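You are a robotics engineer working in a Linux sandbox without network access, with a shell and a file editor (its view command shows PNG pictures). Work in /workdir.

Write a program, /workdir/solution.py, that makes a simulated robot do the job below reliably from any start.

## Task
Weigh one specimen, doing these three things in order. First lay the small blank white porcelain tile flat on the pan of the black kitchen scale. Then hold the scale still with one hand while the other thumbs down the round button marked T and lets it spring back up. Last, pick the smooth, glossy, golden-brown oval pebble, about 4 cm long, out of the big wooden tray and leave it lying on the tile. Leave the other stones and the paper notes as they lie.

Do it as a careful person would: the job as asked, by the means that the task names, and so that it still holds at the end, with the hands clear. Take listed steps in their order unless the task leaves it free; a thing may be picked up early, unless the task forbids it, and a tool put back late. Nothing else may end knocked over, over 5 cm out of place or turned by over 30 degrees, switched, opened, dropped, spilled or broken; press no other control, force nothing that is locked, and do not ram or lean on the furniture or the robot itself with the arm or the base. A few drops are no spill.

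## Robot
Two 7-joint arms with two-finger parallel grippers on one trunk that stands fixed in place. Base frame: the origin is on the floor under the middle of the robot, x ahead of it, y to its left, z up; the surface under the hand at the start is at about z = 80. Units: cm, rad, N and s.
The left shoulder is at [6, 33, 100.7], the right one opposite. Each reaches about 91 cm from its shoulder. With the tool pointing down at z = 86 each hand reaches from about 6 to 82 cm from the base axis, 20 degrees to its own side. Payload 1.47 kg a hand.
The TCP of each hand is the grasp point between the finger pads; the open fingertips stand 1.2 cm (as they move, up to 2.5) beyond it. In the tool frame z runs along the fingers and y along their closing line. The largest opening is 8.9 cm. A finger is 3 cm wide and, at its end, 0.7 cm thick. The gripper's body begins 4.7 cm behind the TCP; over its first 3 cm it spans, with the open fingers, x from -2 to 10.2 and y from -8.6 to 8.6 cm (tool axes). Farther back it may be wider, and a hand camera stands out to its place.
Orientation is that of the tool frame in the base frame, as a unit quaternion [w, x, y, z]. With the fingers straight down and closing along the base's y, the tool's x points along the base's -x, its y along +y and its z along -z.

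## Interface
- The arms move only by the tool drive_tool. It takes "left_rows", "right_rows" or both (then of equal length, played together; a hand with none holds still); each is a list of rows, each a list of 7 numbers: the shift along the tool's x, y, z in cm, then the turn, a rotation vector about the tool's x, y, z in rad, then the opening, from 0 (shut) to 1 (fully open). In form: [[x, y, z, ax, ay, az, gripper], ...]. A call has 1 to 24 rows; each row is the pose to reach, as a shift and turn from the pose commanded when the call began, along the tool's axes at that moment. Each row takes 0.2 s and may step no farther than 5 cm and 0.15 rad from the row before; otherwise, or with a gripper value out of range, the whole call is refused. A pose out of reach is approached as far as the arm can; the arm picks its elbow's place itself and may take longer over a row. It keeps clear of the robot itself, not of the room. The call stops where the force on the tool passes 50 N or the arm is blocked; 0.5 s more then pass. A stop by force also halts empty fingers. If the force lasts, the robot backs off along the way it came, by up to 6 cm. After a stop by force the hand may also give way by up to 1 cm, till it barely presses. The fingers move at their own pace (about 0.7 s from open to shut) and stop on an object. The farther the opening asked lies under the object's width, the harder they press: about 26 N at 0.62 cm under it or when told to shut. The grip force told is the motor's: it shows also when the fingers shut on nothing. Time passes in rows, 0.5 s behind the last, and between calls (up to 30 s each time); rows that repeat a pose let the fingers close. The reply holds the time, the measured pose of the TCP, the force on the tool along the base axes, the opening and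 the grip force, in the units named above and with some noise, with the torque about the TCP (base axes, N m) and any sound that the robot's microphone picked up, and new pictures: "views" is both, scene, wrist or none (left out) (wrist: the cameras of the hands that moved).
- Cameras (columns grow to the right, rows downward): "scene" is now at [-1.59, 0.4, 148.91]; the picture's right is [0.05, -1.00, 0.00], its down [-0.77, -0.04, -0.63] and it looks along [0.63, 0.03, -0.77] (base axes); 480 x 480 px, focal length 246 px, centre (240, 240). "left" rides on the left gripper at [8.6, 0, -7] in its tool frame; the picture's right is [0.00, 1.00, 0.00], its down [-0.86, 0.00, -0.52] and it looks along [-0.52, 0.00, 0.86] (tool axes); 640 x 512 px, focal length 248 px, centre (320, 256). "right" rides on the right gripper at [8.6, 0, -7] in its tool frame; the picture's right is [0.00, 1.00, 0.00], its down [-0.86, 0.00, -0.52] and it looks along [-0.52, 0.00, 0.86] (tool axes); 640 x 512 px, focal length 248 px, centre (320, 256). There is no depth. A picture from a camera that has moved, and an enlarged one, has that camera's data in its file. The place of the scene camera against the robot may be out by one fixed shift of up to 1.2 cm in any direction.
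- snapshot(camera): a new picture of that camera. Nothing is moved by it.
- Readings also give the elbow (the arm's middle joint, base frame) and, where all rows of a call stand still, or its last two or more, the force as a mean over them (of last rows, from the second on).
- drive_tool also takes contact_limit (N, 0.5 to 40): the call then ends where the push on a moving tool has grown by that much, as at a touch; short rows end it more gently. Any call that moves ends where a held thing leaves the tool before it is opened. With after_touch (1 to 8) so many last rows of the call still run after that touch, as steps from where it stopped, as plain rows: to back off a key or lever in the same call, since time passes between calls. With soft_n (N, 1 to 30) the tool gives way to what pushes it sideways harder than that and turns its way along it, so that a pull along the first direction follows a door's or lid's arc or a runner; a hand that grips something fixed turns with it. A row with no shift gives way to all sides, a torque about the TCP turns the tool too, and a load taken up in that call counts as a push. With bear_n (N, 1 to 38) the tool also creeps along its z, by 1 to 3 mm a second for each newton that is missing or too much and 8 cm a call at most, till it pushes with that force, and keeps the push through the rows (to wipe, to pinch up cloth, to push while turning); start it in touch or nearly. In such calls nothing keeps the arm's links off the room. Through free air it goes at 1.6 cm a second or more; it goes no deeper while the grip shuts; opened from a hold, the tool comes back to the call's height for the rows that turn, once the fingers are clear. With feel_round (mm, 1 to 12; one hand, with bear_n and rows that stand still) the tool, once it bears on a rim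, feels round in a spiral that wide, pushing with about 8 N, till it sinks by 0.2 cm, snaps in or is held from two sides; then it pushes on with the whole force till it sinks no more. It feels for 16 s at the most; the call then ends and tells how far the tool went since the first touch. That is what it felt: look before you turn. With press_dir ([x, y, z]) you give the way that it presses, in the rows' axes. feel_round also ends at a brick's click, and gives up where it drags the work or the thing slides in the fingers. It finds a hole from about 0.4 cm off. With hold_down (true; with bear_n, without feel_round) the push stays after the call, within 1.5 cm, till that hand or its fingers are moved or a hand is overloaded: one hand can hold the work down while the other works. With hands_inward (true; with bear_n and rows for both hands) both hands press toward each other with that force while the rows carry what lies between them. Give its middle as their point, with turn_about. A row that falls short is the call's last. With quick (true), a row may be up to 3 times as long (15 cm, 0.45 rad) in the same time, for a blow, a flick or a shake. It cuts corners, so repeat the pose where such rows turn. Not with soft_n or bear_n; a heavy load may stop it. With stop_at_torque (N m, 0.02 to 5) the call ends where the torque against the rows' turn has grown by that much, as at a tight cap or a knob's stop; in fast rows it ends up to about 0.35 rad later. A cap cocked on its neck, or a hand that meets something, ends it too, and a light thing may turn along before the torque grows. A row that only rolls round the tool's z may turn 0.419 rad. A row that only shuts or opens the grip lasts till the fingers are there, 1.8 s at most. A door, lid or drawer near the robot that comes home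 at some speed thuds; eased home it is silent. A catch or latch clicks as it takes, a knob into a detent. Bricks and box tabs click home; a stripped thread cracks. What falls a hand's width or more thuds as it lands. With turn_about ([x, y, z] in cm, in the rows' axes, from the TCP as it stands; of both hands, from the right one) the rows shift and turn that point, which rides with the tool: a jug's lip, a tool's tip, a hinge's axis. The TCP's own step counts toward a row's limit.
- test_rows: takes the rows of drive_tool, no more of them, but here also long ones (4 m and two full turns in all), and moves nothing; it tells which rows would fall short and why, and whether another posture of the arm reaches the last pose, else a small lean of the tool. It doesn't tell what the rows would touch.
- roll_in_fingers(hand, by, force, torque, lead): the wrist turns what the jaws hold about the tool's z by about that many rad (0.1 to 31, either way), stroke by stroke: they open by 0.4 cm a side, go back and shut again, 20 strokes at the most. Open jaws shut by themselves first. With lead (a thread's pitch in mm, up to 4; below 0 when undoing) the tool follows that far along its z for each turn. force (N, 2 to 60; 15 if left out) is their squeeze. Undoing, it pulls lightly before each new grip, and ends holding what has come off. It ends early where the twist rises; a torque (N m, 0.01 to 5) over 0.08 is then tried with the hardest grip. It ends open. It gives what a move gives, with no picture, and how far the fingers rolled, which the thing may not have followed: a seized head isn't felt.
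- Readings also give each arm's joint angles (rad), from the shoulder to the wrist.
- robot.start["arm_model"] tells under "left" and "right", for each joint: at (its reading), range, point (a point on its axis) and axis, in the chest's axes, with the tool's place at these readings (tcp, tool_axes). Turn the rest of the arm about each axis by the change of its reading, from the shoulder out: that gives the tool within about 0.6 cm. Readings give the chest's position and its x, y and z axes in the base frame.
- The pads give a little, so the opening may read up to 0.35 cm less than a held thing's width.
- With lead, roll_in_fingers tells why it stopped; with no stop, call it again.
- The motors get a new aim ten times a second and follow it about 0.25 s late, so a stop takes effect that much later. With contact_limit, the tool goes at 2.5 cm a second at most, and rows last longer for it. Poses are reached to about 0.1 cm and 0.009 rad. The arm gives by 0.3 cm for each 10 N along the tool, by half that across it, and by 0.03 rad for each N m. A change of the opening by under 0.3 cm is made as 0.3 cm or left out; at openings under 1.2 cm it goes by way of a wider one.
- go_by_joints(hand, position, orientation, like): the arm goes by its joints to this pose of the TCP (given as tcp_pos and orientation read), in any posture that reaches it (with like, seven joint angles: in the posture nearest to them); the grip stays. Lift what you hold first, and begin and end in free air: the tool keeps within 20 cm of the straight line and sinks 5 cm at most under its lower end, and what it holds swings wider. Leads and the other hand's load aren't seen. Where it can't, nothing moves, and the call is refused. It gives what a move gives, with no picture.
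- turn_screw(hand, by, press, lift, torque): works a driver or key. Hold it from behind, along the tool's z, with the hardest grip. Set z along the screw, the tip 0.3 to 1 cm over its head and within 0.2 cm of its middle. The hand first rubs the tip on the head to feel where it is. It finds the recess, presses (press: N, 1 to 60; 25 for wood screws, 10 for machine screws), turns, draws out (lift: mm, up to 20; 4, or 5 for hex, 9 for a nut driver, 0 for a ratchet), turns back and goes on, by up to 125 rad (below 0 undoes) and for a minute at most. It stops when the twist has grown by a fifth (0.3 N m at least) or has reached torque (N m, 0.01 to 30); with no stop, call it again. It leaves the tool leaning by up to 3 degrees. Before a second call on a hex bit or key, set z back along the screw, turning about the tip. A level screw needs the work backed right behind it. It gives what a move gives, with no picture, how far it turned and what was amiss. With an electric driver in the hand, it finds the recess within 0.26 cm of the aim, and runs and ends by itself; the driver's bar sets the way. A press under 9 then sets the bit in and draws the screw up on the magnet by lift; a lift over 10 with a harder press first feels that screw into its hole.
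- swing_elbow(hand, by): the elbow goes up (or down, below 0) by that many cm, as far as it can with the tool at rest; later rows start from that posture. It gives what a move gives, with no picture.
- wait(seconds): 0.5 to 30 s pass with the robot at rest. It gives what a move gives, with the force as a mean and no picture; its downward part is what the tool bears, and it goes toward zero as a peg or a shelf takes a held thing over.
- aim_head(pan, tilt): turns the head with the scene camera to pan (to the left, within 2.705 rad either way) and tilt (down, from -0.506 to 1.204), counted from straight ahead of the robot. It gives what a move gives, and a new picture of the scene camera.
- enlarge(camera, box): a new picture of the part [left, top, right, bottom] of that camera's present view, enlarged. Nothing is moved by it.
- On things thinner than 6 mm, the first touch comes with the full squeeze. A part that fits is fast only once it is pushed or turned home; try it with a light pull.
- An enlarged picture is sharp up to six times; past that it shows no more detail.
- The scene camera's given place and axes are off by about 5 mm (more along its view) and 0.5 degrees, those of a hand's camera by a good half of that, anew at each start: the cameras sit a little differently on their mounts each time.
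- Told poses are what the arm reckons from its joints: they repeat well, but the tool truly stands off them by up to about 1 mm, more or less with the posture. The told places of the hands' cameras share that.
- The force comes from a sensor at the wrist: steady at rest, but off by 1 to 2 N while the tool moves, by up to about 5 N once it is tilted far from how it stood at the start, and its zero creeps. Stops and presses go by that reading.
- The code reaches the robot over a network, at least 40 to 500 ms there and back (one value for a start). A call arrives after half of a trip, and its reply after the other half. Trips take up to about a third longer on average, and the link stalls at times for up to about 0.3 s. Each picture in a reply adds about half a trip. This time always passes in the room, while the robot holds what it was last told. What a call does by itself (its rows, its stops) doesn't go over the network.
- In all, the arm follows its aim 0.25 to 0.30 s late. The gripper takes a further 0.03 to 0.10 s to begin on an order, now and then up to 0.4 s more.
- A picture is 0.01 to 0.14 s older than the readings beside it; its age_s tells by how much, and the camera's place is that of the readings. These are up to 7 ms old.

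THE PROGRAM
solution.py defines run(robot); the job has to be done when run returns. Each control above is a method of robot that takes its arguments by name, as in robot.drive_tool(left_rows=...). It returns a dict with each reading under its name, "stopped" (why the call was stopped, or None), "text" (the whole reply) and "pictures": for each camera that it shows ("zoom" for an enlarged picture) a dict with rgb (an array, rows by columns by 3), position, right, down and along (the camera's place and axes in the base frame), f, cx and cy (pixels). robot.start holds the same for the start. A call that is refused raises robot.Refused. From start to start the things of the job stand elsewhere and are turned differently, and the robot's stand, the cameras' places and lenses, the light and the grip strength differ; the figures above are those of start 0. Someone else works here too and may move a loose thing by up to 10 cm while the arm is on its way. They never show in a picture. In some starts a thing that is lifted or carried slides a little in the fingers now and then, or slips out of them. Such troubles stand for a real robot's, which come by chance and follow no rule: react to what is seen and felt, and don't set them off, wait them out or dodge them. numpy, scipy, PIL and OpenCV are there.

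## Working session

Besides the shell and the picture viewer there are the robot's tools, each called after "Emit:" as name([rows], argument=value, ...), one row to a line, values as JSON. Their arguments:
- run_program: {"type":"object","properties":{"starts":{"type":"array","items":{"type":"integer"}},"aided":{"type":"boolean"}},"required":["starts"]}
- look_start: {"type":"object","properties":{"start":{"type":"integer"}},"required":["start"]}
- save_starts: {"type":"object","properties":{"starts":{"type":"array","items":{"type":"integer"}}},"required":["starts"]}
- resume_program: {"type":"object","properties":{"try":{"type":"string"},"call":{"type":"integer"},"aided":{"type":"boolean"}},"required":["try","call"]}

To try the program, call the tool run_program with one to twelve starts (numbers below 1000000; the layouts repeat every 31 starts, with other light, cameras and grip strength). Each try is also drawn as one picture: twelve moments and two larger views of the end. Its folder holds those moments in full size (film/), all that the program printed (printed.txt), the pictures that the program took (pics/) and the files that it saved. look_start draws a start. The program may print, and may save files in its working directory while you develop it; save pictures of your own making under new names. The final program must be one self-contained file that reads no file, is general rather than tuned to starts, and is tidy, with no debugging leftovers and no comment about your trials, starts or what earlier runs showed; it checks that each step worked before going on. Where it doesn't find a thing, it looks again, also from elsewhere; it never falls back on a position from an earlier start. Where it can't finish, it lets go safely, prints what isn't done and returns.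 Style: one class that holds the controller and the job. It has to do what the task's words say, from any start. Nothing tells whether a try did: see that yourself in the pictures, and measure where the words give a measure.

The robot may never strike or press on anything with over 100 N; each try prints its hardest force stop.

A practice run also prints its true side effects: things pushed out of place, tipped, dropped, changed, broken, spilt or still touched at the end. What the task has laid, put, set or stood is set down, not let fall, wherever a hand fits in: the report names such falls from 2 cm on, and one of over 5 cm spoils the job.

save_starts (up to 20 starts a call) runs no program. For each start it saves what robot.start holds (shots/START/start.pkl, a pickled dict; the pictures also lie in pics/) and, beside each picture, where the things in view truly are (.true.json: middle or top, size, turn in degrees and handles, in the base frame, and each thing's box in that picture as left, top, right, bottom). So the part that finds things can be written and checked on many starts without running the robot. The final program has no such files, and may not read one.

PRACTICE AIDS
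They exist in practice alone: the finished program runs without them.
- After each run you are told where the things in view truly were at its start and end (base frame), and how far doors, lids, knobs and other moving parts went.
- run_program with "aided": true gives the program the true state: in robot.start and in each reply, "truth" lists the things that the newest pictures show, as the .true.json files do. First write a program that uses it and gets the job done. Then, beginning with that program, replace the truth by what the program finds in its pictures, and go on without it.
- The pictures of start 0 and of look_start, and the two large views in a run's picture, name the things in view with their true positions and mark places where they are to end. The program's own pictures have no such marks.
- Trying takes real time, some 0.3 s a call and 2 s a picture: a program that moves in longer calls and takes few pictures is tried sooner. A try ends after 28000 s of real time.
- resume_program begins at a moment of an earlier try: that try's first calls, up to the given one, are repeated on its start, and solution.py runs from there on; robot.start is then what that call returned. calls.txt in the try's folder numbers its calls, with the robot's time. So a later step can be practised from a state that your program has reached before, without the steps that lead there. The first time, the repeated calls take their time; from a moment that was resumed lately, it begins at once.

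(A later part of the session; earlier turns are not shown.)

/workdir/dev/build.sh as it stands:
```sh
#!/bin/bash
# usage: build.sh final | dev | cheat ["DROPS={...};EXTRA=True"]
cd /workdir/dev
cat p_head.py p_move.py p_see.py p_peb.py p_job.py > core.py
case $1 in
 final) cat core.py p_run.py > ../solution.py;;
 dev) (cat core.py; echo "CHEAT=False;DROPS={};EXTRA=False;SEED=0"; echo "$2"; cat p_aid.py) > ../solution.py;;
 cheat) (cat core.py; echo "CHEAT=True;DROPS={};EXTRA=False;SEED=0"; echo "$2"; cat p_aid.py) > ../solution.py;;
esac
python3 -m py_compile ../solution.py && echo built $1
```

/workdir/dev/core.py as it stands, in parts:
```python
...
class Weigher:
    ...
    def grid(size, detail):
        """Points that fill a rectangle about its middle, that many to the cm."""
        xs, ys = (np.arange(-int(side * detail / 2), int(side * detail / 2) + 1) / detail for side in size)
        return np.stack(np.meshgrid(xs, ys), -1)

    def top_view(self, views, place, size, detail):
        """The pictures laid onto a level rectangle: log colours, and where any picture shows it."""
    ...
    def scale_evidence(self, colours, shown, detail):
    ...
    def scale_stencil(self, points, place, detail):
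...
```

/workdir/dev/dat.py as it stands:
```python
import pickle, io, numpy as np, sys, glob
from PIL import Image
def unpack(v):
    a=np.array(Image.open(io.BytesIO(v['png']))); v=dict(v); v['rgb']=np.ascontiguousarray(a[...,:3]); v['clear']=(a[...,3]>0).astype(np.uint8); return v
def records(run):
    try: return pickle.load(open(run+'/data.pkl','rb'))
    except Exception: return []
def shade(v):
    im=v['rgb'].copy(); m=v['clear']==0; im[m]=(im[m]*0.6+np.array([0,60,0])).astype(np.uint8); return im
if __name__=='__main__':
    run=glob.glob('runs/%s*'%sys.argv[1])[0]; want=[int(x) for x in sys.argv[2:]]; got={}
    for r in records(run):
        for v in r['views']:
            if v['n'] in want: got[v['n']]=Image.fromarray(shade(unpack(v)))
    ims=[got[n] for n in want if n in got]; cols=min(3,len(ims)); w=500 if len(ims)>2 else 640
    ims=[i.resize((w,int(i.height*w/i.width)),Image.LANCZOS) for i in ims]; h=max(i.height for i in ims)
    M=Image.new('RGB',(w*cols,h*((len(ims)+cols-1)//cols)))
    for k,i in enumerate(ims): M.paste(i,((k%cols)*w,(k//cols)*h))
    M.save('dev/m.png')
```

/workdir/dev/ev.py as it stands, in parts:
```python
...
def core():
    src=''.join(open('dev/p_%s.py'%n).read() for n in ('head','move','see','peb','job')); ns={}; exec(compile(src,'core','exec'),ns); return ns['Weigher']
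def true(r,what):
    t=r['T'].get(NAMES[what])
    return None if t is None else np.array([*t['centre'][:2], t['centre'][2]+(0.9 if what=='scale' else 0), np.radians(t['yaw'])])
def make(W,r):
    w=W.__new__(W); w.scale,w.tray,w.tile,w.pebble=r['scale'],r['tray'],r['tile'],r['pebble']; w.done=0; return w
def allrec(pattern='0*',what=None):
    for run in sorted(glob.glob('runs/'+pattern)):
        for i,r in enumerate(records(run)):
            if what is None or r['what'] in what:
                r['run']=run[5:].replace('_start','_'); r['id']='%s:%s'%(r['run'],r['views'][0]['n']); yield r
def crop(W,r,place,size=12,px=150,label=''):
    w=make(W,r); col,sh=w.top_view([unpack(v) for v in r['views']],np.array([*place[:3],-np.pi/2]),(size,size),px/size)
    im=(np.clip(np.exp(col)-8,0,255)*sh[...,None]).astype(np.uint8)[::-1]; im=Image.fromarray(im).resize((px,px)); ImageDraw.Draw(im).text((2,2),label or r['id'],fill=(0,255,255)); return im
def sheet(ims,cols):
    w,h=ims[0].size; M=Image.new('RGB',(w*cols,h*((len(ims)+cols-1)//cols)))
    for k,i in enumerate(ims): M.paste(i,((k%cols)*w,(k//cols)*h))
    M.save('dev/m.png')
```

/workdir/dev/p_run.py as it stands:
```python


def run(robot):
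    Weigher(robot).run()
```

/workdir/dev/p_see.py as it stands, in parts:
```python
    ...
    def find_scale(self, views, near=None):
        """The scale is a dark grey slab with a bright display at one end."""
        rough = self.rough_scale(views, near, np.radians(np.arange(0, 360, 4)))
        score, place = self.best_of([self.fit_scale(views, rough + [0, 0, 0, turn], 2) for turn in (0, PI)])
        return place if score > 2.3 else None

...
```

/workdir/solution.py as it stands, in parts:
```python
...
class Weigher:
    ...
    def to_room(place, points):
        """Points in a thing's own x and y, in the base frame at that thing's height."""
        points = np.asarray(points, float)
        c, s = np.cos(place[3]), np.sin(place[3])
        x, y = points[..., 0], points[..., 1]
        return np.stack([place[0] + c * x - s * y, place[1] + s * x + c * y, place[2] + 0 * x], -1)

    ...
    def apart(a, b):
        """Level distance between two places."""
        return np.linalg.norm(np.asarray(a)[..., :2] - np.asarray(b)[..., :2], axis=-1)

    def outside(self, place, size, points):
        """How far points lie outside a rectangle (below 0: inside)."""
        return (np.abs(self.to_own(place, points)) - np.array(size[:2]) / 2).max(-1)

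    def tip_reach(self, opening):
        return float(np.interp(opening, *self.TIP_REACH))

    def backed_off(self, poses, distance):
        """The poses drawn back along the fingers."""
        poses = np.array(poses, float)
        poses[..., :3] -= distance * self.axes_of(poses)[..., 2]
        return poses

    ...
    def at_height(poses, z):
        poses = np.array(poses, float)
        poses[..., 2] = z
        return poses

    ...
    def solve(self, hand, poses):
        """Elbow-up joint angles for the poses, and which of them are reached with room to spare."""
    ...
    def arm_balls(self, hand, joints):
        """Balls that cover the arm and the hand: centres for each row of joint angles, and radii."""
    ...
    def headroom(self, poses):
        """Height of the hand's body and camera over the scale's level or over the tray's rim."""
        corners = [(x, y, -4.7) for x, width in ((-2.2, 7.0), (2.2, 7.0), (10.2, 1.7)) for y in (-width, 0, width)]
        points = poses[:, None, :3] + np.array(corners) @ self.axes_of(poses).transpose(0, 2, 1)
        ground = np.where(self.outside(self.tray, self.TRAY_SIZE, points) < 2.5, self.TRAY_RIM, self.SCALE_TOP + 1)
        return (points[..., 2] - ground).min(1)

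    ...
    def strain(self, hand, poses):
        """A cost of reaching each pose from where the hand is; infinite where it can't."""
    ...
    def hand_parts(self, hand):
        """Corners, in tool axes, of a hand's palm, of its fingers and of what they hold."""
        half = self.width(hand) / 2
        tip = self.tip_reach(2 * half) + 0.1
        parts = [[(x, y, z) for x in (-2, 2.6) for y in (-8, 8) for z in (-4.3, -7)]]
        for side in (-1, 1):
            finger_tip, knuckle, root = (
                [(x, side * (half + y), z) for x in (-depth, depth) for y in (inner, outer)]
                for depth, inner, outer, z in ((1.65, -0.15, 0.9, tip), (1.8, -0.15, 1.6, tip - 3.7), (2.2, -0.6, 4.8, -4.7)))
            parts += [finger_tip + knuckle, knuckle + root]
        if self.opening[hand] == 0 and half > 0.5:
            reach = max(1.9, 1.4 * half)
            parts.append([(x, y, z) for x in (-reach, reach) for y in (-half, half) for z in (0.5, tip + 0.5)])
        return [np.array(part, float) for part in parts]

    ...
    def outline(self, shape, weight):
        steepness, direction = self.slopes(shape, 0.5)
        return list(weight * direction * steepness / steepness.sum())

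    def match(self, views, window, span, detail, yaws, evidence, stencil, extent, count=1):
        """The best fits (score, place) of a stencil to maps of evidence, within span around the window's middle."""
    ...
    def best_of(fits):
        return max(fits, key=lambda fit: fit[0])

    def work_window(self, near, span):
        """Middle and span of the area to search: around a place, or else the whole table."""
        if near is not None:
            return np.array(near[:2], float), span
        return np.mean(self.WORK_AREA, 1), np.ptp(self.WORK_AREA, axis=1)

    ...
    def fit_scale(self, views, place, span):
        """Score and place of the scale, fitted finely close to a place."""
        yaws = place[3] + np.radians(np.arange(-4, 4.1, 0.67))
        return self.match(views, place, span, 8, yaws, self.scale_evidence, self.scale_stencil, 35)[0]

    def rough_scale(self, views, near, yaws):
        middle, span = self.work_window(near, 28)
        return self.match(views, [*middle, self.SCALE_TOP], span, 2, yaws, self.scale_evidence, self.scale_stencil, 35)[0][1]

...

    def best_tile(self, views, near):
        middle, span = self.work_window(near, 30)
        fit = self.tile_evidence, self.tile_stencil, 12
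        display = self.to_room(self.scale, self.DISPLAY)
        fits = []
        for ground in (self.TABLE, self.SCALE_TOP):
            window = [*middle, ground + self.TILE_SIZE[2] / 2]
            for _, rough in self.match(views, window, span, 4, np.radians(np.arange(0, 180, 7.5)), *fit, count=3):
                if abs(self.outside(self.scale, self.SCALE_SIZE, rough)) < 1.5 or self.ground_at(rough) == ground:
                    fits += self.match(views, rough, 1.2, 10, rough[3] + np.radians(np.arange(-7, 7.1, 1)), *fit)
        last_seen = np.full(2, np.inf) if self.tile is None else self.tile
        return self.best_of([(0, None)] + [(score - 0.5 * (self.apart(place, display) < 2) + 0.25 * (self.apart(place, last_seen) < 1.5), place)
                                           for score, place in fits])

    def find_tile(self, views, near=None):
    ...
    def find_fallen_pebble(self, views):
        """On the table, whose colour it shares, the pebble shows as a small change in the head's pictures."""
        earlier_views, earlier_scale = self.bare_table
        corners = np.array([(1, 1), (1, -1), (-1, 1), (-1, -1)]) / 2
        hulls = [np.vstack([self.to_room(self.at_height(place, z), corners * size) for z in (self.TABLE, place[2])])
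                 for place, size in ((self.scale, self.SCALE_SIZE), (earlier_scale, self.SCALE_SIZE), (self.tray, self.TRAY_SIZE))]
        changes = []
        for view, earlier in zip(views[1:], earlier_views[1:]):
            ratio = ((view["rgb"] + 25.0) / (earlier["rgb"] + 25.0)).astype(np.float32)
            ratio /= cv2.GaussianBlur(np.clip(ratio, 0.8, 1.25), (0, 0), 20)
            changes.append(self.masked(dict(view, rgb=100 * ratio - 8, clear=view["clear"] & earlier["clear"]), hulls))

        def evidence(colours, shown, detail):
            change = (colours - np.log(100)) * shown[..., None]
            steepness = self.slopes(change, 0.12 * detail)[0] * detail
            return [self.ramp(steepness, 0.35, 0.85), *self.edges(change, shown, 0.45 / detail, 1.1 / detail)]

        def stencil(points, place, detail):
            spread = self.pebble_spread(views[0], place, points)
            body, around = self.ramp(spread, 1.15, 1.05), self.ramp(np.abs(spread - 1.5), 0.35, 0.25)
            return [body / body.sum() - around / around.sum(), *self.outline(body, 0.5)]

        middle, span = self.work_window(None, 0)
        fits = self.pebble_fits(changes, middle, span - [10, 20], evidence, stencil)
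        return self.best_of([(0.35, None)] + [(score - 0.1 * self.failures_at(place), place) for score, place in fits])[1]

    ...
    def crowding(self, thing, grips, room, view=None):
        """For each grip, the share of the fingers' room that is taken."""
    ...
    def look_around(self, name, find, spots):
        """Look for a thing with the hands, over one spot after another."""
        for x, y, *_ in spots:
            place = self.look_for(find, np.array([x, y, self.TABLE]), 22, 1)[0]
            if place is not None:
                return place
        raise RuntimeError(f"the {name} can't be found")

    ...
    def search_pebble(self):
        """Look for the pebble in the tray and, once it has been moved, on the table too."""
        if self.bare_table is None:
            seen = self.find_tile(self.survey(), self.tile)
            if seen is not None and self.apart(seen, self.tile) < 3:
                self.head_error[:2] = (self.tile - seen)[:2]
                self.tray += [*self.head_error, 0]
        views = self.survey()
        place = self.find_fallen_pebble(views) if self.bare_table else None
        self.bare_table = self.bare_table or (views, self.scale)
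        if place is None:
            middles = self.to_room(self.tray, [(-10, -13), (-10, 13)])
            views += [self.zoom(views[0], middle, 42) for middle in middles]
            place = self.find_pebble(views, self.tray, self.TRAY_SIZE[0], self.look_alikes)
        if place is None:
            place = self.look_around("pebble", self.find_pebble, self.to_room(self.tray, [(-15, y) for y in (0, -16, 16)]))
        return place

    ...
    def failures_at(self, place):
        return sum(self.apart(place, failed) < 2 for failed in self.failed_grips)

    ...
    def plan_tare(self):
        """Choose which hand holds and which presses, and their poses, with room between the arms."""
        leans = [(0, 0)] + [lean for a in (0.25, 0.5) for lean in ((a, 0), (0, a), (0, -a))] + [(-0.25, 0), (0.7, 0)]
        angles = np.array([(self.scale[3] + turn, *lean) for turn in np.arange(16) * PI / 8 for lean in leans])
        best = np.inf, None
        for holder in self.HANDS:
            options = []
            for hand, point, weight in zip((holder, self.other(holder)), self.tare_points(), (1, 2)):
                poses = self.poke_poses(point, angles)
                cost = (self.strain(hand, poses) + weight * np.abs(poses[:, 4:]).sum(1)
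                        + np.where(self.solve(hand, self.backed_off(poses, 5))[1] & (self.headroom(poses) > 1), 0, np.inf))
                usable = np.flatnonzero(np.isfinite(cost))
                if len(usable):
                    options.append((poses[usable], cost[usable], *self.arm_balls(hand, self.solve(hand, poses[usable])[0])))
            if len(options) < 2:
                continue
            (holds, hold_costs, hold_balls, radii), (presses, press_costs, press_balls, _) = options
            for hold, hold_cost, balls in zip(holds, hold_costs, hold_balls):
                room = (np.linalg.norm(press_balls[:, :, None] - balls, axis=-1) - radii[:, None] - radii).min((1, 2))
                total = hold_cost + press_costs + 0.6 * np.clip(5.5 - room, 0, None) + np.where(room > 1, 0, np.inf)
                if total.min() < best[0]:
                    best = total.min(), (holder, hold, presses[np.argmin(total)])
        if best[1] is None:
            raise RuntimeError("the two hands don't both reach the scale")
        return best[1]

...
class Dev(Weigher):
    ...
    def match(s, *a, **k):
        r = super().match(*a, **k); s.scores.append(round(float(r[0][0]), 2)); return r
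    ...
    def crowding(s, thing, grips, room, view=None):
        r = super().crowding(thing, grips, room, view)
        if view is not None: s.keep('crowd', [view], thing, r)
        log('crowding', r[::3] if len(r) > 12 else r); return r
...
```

```bash
cd /workdir; cat > dev/t24.py <<'E'
import sys; sys.path.insert(0,'dev')
from ev import *
W=core(); ims=[]
for r in allrec('011_start15',['scale']):
    if r['views'][0]['n'] not in (6,19): continue
    w=make(W,r); v=[unpack(x) for x in r['views']]; t=true(r,'scale'); d=8
    ims.append(Image.fromarray(v[0]['rgb']).resize((300,240)).crop((0,0,300,300)))
    col,sh=w.top_view(v,t,(30,30),d); L=w.scale_evidence(col,sh,d); pts=w.grid((30,30),d); S=w.scale_stencil(pts,t,d)
    print([round(float((l*sh*s).sum()),2) for l,s in zip(L,S)])
    for a in (np.clip(np.exp(col)-8,0,255)*sh[...,None],127+127*L[0]*sh,127+127*L[1]*sh):
        ims.append(Image.fromarray(a.astype(np.uint8)[::-1]).convert('RGB').resize((300,300)))
    print(np.median(col[90:150,90:150].reshape(-1,3),0))
sheet(ims,4)
E
python3 dev/t24.py
```

```text
[1.31, 0.39, 0.56, 0.0]
[4.12 4.06 4.06]
[1.25, 0.32, 0.53, 0.0]
[4.29 4.24 4.23]
```

View /workdir/dev/m.png

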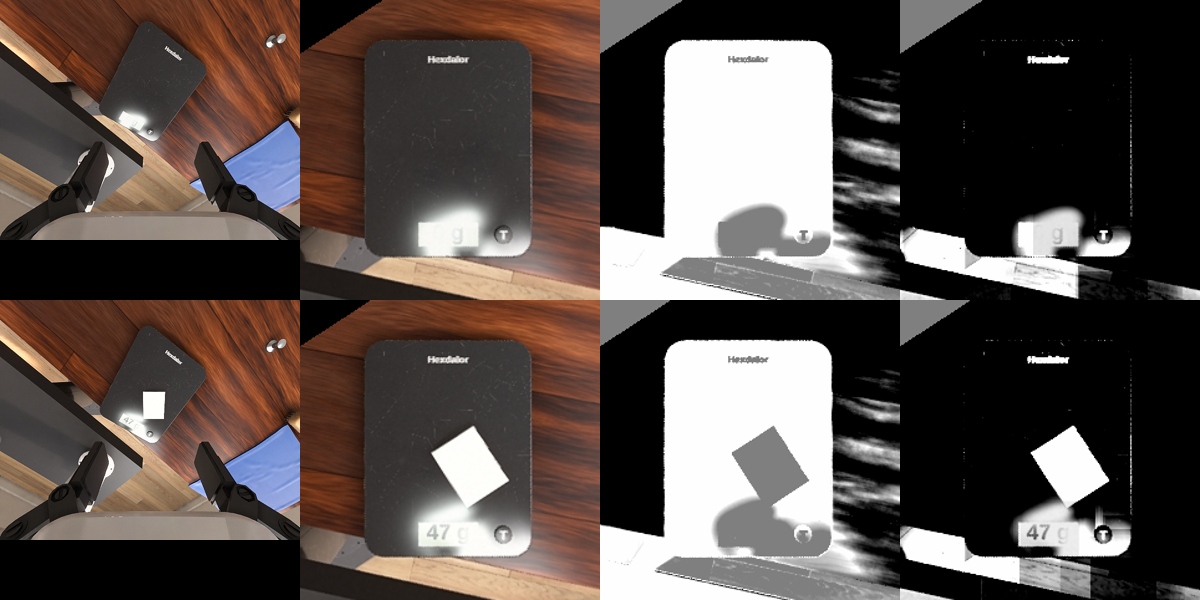

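```bash
cd /workdir; sed -i 's/return place if score > 2.3 else None/return place if score > 2.1 else None/' dev/p_see.py; dev/build.sh final; python3 -m pyflakes solution.py 2>&1 | head; wc -l solution.py; awk 'length>120{print FILENAME":"FNR": "$0}' dev/p_head.py dev/p_move.py dev/p_see.py dev/p_peb.py dev/p_job.py; python3 - <<'E'
import re
s=open('/workdir/solution.py').read()
for n in re.findall(r'def (\w+)',s)+re.findall(r'\b([A-Z_]{3,})\b',s):
    if len(re.findall(r'\b'+n+r'\b',s))<2: print('unused',n)
E
```

```text
built final
python3.13: No module named pyflakes
1192 solution.py
dev/p_see.py:31:                 spokes = np.array([(x, y, z) for x in (-1, 0, 1) for y in (-1, 0, 1) for z in (-1, 0, 1) if x or y or z])
dev/p_see.py:53:                 for depth, inner, outer, z in ((1.65, -0.15, 0.9, tip), (1.8, -0.15, 1.6, tip - 3.7), (2.2, -0.6, 4.8, -4.7)))
dev/p_see.py:88:             total += cv2.remap(rgb, u, v, cv2.INTER_LINEAR, borderMode=cv2.BORDER_REPLICATE) * (shown * sharpness ** 3)[..., None]
dev/p_see.py:152:         outline = np.array([(1.5, 0.95, -1.6), (1.5, 0.72, 0), (1.5, 0.15, 0), (1.3, 0, -0.1), (-1.3, 0, -0.1), (-1.3, 0, -1.6)])
dev/p_see.py:172:             inside, beyond = (cv2.remap(foreign, (pixels + 2.5 * way * normals).astype(np.float32), None, cv2.INTER_LINEAR)
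dev/p_see.py:228:         return self.match(views, [*middle, self.SCALE_TOP], span, 2, yaws, self.scale_evidence, self.scale_stencil, 35)[0][1]
dev/p_see.py:238:         return self.fit_scale(views, self.rough_scale(views, self.scale, self.scale[3] + np.radians(np.arange(-40, 41, 4))), 2)
dev/p_see.py:259:         return bool(w < 40 and not waist[:, w // 2].any() and waist[:, :w // 2].any(1).all() and waist[:, w // 2:].any(1).all())
dev/p_see.py:288:         return self.best_of([(0, None)] + [(score - 0.5 * (self.apart(place, display) < 2) + 0.25 * (self.apart(place, last_seen) < 1.5), place)
dev/p_peb.py:23:             return [0.6 * core / core.sum() - 0.25 * around / around.sum(), -0.8 * core / core.sum(), *self.outline(body, 1.3)]
dev/p_peb.py:49:         return self.best_of([(1.2, None)] + [fit for fit in fits if all(self.apart(fit[1], place) > 2 for place in besides)])[1]
dev/p_peb.py:56:                  for place, size in ((self.scale, self.SCALE_SIZE), (earlier_scale, self.SCALE_SIZE), (self.tray, self.TRAY_SIZE))]
dev/p_peb.py:75:         return self.best_of([(0.42, None)] + [(score - 0.1 * self.failures_at(place), place) for score, place in fits])[1]
dev/p_peb.py:91:         stones = cv2.morphologyEx((~(note | wood & (grain < 0.05)) & shown).astype(np.uint8), cv2.MORPH_OPEN, np.ones((4, 4)))
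dev/p_peb.py:114:             shares.append(blocked[(along > width / 2) & (along < width / 2 + room) & (across < self.FINGER_HALF_WIDTH + 0.3)].mean())
dev/p_job.py:46:             place = self.look_around("pebble", self.find_pebble, self.to_room(self.tray, [(-15, y) for y in (0, -16, 16)]))
dev/p_job.py:258:             if distance < 5 and crowding.min() > 0 and abs(self.outside(self.scale, self.SCALE_SIZE, self.tile) - 1) < 2.5:
dev/p_job.py:270:             confirmed = seen is not None and self.apart(seen, expected) < 0.7 and abs(np.sin(seen[3] - expected[3])) < 0.15
dev/p_job.py:283:         tips = np.hstack([sides * [self.FINGER_HALF_WIDTH, self.FINGER_THICKNESS], np.full((len(poses), 1), self.tip_reach(0))])
dev/p_job.py:289:         return self.to_room(self.scale, self.HOLD_SPOT), self.at_height(self.to_room(self.scale, self.BUTTON), self.BUTTON_TOP)
dev/p_job.py:301:                         + np.where(self.solve(hand, self.backed_off(poses, 5))[1] & (self.headroom(poses) > 1), 0, np.inf))
dev/p_job.py:304:                     options.append((poses[usable], cost[usable], *self.arm_balls(hand, self.solve(hand, poses[usable])[0])))
unused __init__
unused INTER_NEAREST
unused BORDER_REPLICATE
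unused BORDER_CONSTANT
```

```bash
cd /workdir; python3 - <<'E'
def sub(p, old, new):
    p='dev/p_%s.py'%p; s=open(p).read(); assert s.count(old)==1,(p,old,s.count(old)); open(p,'w').write(s.replace(old,new))
sub('see','''                spokes = np.array([(x, y, z) for x in (-1, 0, 1) for y in (-1, 0, 1) for z in (-1, 0, 1) if x or y or z])
''','''                spokes = np.array([index for index in np.ndindex(3, 3, 3) if index != (1, 1, 1)]) - 1
''')
sub('see','''        for side in (-1, 1):
            finger_tip, knuckle, root = (
                [(x, side * (half + y), z) for x in (-depth, depth) for y in (inner, outer)]
                for depth, inner, outer, z in ((1.65, -0.15, 0.9, tip), (1.8, -0.15, 1.6, tip - 3.7), (2.2, -0.6, 4.8, -4.7)))
''','''        sections = ((1.65, -0.15, 0.9, tip), (1.8, -0.15, 1.6, tip - 3.7), (2.2, -0.6, 4.8, -4.7))
        for side in (-1, 1):
            finger_tip, knuckle, root = ([(x, side * (half + y), z) for x in (-depth, depth) for y in (inner, outer)]
                                         for depth, inner, outer, z in sections)
''')
sub('see','''            total += cv2.remap(rgb, u, v, cv2.INTER_LINEAR, borderMode=cv2.BORDER_REPLICATE) * (shown * sharpness ** 3)[..., None]
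            weight += shown * sharpness ** 3
''','''            share = shown * sharpness ** 3
            total += cv2.remap(rgb, u, v, cv2.INTER_LINEAR, borderMode=cv2.BORDER_REPLICATE) * share[..., None]
            weight += share
''')
sub('see','''(1.5, 0.15, 0), (1.3, 0, -0.1), (-1.3''','''(1.5, 0.15, 0),
                            (1.3, 0, -0.1), (-1.3''')
sub('see','''            inside, beyond = (cv2.remap(foreign, (pixels + 2.5 * way * normals).astype(np.float32), None, cv2.INTER_LINEAR)
                              for way in (1, -1))
''','''            inside, beyond = (cv2.remap(foreign, (pixels + way * normals).astype(np.float32), None, cv2.INTER_LINEAR)
                              for way in (2.5, -2.5))
''')
sub('see','''        return self.match(views, [*middle, self.SCALE_TOP], span, 2, yaws, self.scale_evidence, self.scale_stencil, 35)[0][1]
''','''        window = [*middle, self.SCALE_TOP]
        return self.match(views, window, span, 2, yaws, self.scale_evidence, self.scale_stencil, 35)[0][1]
''')
sub('see','''        return self.fit_scale(views, self.rough_scale(views, self.scale, self.scale[3] + np.radians(np.arange(-40, 41, 4))), 2)
''','''        yaws = self.scale[3] + np.radians(np.arange(-40, 41, 4))
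        return self.fit_scale(views, self.rough_scale(views, self.scale, yaws), 2)
''')
sub('see','''        return bool(w < 40 and not waist[:, w // 2].any() and waist[:, :w // 2].any(1).all() and waist[:, w // 2:].any(1).all())
''','''        hollow = not waist[:, w // 2].any()
        return bool(w < 40 and hollow and waist[:, :w // 2].any(1).all() and waist[:, w // 2:].any(1).all())
''')
sub('see','''    def best_tile(self, views, near):
        middle, span = self.work_window(near, 30)
        fit = self.tile_evidence, self.tile_stencil, 12
        display = self.to_room(self.scale, self.DISPLAY)
''','''    def tile_odds(self, place):
        """A fit counts more where the tile was last seen, and less on the scale's bright display."""
        stayed = self.tile is not None and self.apart(place, self.tile) < 1.5
        return 0.25 * stayed - 0.5 * (self.apart(place, self.to_room(self.scale, self.DISPLAY)) < 2)

    def best_tile(self, views, near):
        middle, span = self.work_window(near, 30)
        fit = self.tile_evidence, self.tile_stencil, 12
''')
sub('see','''        last_seen = np.full(2, np.inf) if self.tile is None else self.tile
        return self.best_of([(0, None)] + [(score - 0.5 * (self.apart(place, display) < 2) + 0.25 * (self.apart(place, last_seen) < 1.5), place)
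                                           for score, place in fits])
''','''        return self.best_of([(0, None)] + [(score + self.tile_odds(place), place) for score, place in fits])
''')
sub('peb','''around / around.sum(), -0.8 * core / core.sum(), *self.outline(body, 1.3)]''','''around / around.sum(), -0.8 * core / core.sum(),
                    *self.outline(body, 1.3)]''')
sub('peb','''        return self.best_of([(1.2, None)] + [fit for fit in fits if all(self.apart(fit[1], place) > 2 for place in besides)])[1]
''','''        fits = [fit for fit in fits if all(self.apart(fit[1], place) > 2 for place in besides)]
        return self.best_of([(1.2, None)] + fits)[1]
''')
sub('peb','''        hulls = [np.vstack([self.to_room(self.at_height(place, z), corners * size) for z in (self.TABLE, place[2])])
                 for place, size in ((self.scale, self.SCALE_SIZE), (earlier_scale, self.SCALE_SIZE), (self.tray, self.TRAY_SIZE))]
''','''        boxes = (self.scale, self.SCALE_SIZE), (earlier_scale, self.SCALE_SIZE), (self.tray, self.TRAY_SIZE)
        hulls = [np.vstack([self.to_room(self.at_height(place, z), corners * size) for z in (self.TABLE, place[2])])
                 for place, size in boxes]
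''')
sub('peb','''        return self.best_of([(0.42, None)] + [(score - 0.1 * self.failures_at(place), place) for score, place in fits])[1]
''','''        fits = [(score - 0.1 * self.failures_at(place), place) for score, place in fits]
        return self.best_of([(0.42, None)] + fits)[1]
''')
sub('peb','''        stones = cv2.morphologyEx((~(note | wood & (grain < 0.05)) & shown).astype(np.uint8), cv2.MORPH_OPEN, np.ones((4, 4)))
''','''        floor = note | wood & (grain < 0.05)
        stones = cv2.morphologyEx((shown & ~floor).astype(np.uint8), cv2.MORPH_OPEN, np.ones((4, 4)))
''')
sub('peb','''            shares.append(blocked[(along > width / 2) & (along < width / 2 + room) & (across < self.FINGER_HALF_WIDTH + 0.3)].mean())
''','''            needed = (along > width / 2) & (along < width / 2 + room) & (across < self.FINGER_HALF_WIDTH + 0.3)
            shares.append(blocked[needed].mean())
''')
sub('job','''            place = self.look_around("pebble", self.find_pebble, self.to_room(self.tray, [(-15, y) for y in (0, -16, 16)]))
''','''            spots = self.to_room(self.tray, [(x, y) for x in (-15, -3) for y in (0, -16, 16)])
            place = self.look_around("pebble", self.find_pebble, spots)
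''')
sub('job','''        """Look for the pebble in the tray and, once it has been moved, on the table too."""
''','''        """Look for the pebble in the tray and, once it has been moved, on the table too.

        The tile, whose place the hands have measured, first shows how far the head's camera is out.
        """
''')
sub('job','''            if distance < 5 and crowding.min() > 0 and abs(self.outside(self.scale, self.SCALE_SIZE, self.tile) - 1) < 2.5:
''','''            on_edge = -1.5 < self.outside(self.scale, self.SCALE_SIZE, self.tile) < 3.5
            if distance < 5 and on_edge and crowding.min() > 0:
''')
sub('job','''            confirmed = seen is not None and self.apart(seen, expected) < 0.7 and abs(np.sin(seen[3] - expected[3])) < 0.15
            if distance < 5 and arrived and confirmed:
''','''            same = seen is not None and self.apart(seen, expected) < 0.7 and abs(np.sin(seen[3] - expected[3])) < 0.15
            if distance < 5 and arrived and same:
''')
sub('job','''        tips = np.hstack([sides * [self.FINGER_HALF_WIDTH, self.FINGER_THICKNESS], np.full((len(poses), 1), self.tip_reach(0))])
''','''        tips = np.insert(sides * [self.FINGER_HALF_WIDTH, self.FINGER_THICKNESS], 2, self.tip_reach(0), axis=1)
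''')
sub('job','''        return self.to_room(self.scale, self.HOLD_SPOT), self.at_height(self.to_room(self.scale, self.BUTTON), self.BUTTON_TOP)
''','''        hold, button = self.to_room(self.scale, [self.HOLD_SPOT, self.BUTTON])
        return hold, self.at_height(button, self.BUTTON_TOP)
''')
sub('job','''                cost = (self.strain(hand, poses) + weight * np.abs(poses[:, 4:]).sum(1)
                        + np.where(self.solve(hand, self.backed_off(poses, 5))[1] & (self.headroom(poses) > 1), 0, np.inf))
                usable = np.flatnonzero(np.isfinite(cost))
                if len(usable):
                    options.append((poses[usable], cost[usable], *self.arm_balls(hand, self.solve(hand, poses[usable])[0])))
''','''                cost = self.strain(hand, poses) + weight * np.abs(poses[:, 4:]).sum(1)
                usable = np.isfinite(cost) & self.solve(hand, self.backed_off(poses, 5))[1] & (self.headroom(poses) > 1)
                if usable.any():
                    joints = self.solve(hand, poses[usable])[0]
                    options.append((poses[usable], cost[usable], *self.arm_balls(hand, joints)))
''')
E
dev/build.sh final; awk 'length>120{print FNR": "$0}' solution.py; cp solution.py dev/final_v1.py; dev/build.sh dev "DROPS={'pebble':['tray']};SEED=2"
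```

```text
built final
built dev
```

Emit:
run_program(starts=[15,36], aided=true)

```text
start 15: the program ran to its end; ended at 204 s after 97 calls; force stops 0; side effects: none; picture: runs/013_start15/film.png
truly, at the start (base frame, cm): porcelain streak plate middle [47.7, 17.4, 80.3], turned 85.0 degrees; kitchen scale pan top [40.3, -27.5, 81.8], turned -78.0 degrees; kitchen scale middle [38.5, -27.9, 80.9], turned -78.0 degrees; kitchen scale tare button middle [31.3, -35.1, 81.9], slid to -0.0 (shut 0.0, open 0.2); tumbled carnelian middle [72.3, 8.1, 82.0], turned -90.0 degrees; peach stilbite on basalt middle [61.8, 8.2, 82.0], turned -90.0 degrees; green stilbite note middle [61.2, 8.4, 80.8], its own corners [[59.0, 11.4, 80.8], [58.9, 5.6, 80.8], [64.1, 6.6, 80.8], [63.8, 10.5, 80.8]], 100% lying open; red agate geode middle [61.5, 15.5, 81.9], turned -90.0 degrees; bismuth crystal middle [62.2, 0.6, 81.6], turned -90.0 degrees; green bismuth note middle [62.4, 2.0, 80.8], its own corners [[60.1, 4.3, 80.9], [59.6, 0.1, 80.8], [64.8, -0.7, 80.8], [64.6, 4.7, 80.8]], 100% lying open; narrow geode half middle [62.6, 18.2, 81.7], turned -90.0 degrees; big amethyst cluster middle [61.2, -7.3, 82.9], turned -90.0 degrees; alabaster slab middle [65.9, 2.0, 81.4], turned -90.0 degrees; blue agate slice middle [66.4, 11.5, 81.1], turned -90.0 degrees; long dark amethyst middle [65.5, -4.1, 82.4], turned -90.0 degrees; wide pink geode half middle [67.2, 18.1, 82.2], turned -90.0 degrees
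truly, at the end (base frame, cm): porcelain streak plate middle [40.3, -27.4, 82.1], turned 45.0 degrees; kitchen scale pan top [40.3, -27.5, 81.8], turned -78.0 degrees; kitchen scale middle [38.5, -27.9, 80.9], turned -78.0 degrees; kitchen scale tare button middle [31.3, -35.1, 81.9], slid to -0.0 (shut 0.0, open 0.2); tumbled carnelian middle [40.6, -27.5, 83.4], turned 23.0 degrees; round desert rose middle [60.5, 36.0, 82.7], turned -90.0 degrees; curled pink heart note middle [61.5, 40.6, 81.6], its own corners [[59.4, 41.1, 83.6], [59.4, 38.7, 80.8], [64.0, 39.4, 80.8], [64.0, 41.2, 82.8]], 62% lying open; gypsum fan middle [63.3, 34.4, 82.3], turned -90.0 degrees; steel pin magnet middle [64.0, -39.0, 81.3], turned -90.0 degrees; nail brush middle [61.0, -61.0, 81.7], turned -80.0 degrees; magnifying glass middle [63.0, 60.0, 80.9], turned -82.0 degrees; small gypsum fan middle [64.2, 31.5, 82.0], turned -90.0 degrees; dark blue dyed geode half middle [61.1, 24.9, 81.7], turned -90.0 degrees; teal dyed geode half middle [63.7, 27.2, 81.7], turned -90.0 degrees; big desert rose middle [67.9, 36.4, 83.4], turned -90.0 degrees; microfibre cloth middle [43.0, -75.1, 80.3], its own corners [[26.5, -58.1, 80.3], [26.3, -90.5, 80.4], [58.6, -91.3, 80.3], [58.8, -59.0, 80.5]], 100% lying open
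truly, parts that move: kitchen scale tare button slides from 0 (shut) to 2 (open) mm: -0 at the start, -0 to 2 on the way, -0 at the end
Done: the pebble lies on the tile, on the tared scale.

start 36: the program ran to its end; ended at 210 s after 97 calls; force stops 0; side effects: none; picture: runs/013_start36/film.png
truly, at the start (base frame, cm): porcelain streak plate middle [46.5, 25.7, 80.3], turned -169.0 degrees; kitchen scale pan top [47.1, -31.5, 81.8], turned -89.0 degrees; kitchen scale middle [45.3, -31.5, 80.9], turned -89.0 degrees; kitchen scale tare button middle [36.8, -37.1, 81.9], slid to -0.0 (shut 0.0, open 0.2); tumbled carnelian middle [77.3, 3.1, 82.0], turned -90.0 degrees; peach stilbite on basalt middle [66.8, 3.2, 82.0], turned -90.0 degrees; green stilbite note middle [66.2, 3.4, 80.8], its own corners [[64.0, 6.4, 80.8], [63.9, 0.6, 80.8], [69.1, 1.6, 80.8], [68.8, 5.5, 80.8]], 100% lying open; red agate geode middle [66.5, 10.5, 81.9], turned -90.0 degrees; bismuth crystal middle [67.2, -4.4, 81.6], turned -90.0 degrees; big amethyst cluster middle [66.2, -12.3, 82.9], turned -90.0 degrees; green bismuth note middle [67.4, -3.0, 80.8], its own corners [[65.1, -0.7, 80.9], [64.6, -4.9, 80.8], [69.8, -5.7, 80.8], [69.6, -0.3, 80.8]], 100% lying open; narrow geode half middle [67.6, 13.2, 81.7], turned -90.0 degrees
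truly, at the end (base frame, cm): porcelain streak plate middle [47.2, -31.6, 82.1], turned 136.0 degrees; kitchen scale pan top [47.1, -31.5, 81.8], turned -89.0 degrees; kitchen scale middle [45.3, -31.5, 80.9], turned -89.0 degrees; kitchen scale tare button middle [36.8, -37.1, 81.9], slid to -0.0 (shut 0.0, open 0.2); tumbled carnelian middle [47.1, -31.6, 83.5], turned 89.0 degrees; round desert rose middle [65.5, 31.0, 82.7], turned -90.0 degrees; curled pink heart note middle [66.5, 35.6, 81.6], its own corners [[64.4, 36.1, 83.6], [64.4, 33.7, 80.8], [69.0, 34.4, 80.8], [69.0, 36.2, 82.8]], 62% lying open; magnifying glass middle [68.0, 55.0, 80.9], turned -82.0 degrees; gypsum fan middle [68.3, 29.4, 82.3], turned -90.0 degrees; small gypsum fan middle [69.2, 26.5, 82.0], turned -90.0 degrees; microfibre cloth middle [48.0, -80.1, 80.3], its own corners [[31.5, -63.2, 80.3], [31.3, -95.5, 80.4], [63.6, -96.3, 80.3], [63.8, -64.0, 80.5]], 100% lying open; dark blue dyed geode half middle [66.1, 19.9, 81.7], turned -90.0 degrees; big desert rose middle [72.9, 31.4, 83.4], turned -90.0 degrees; teal dyed geode half middle [68.7, 22.2, 81.7], turned -90.0 degrees; pink geodes note middle [67.5, 20.3, 80.8], its own corners [[64.6, 22.6, 80.8], [65.4, 17.7, 80.8], [69.7, 17.7, 80.8], [70.5, 22.6, 80.8]], 100% lying open
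truly, parts that move: kitchen scale tare button slides from 0 (shut) to 2 (open) mm: -0 at the start, -0 to 2 on the way, -0 at the end
Done: the pebble lies on the tile, on the tared scale.
```

```bash
cd /workdir; dev/build.sh final; cmp solution.py dev/final_v1.py && echo same; grep -n -i "truth\|pickle\|open(\|DROP\|CHEAT" solution.py; tail -5 solution.py
```

```text
built final
same
        self.park(*self.HANDS)


def run(robot):
    Weigher(robot).run()
```

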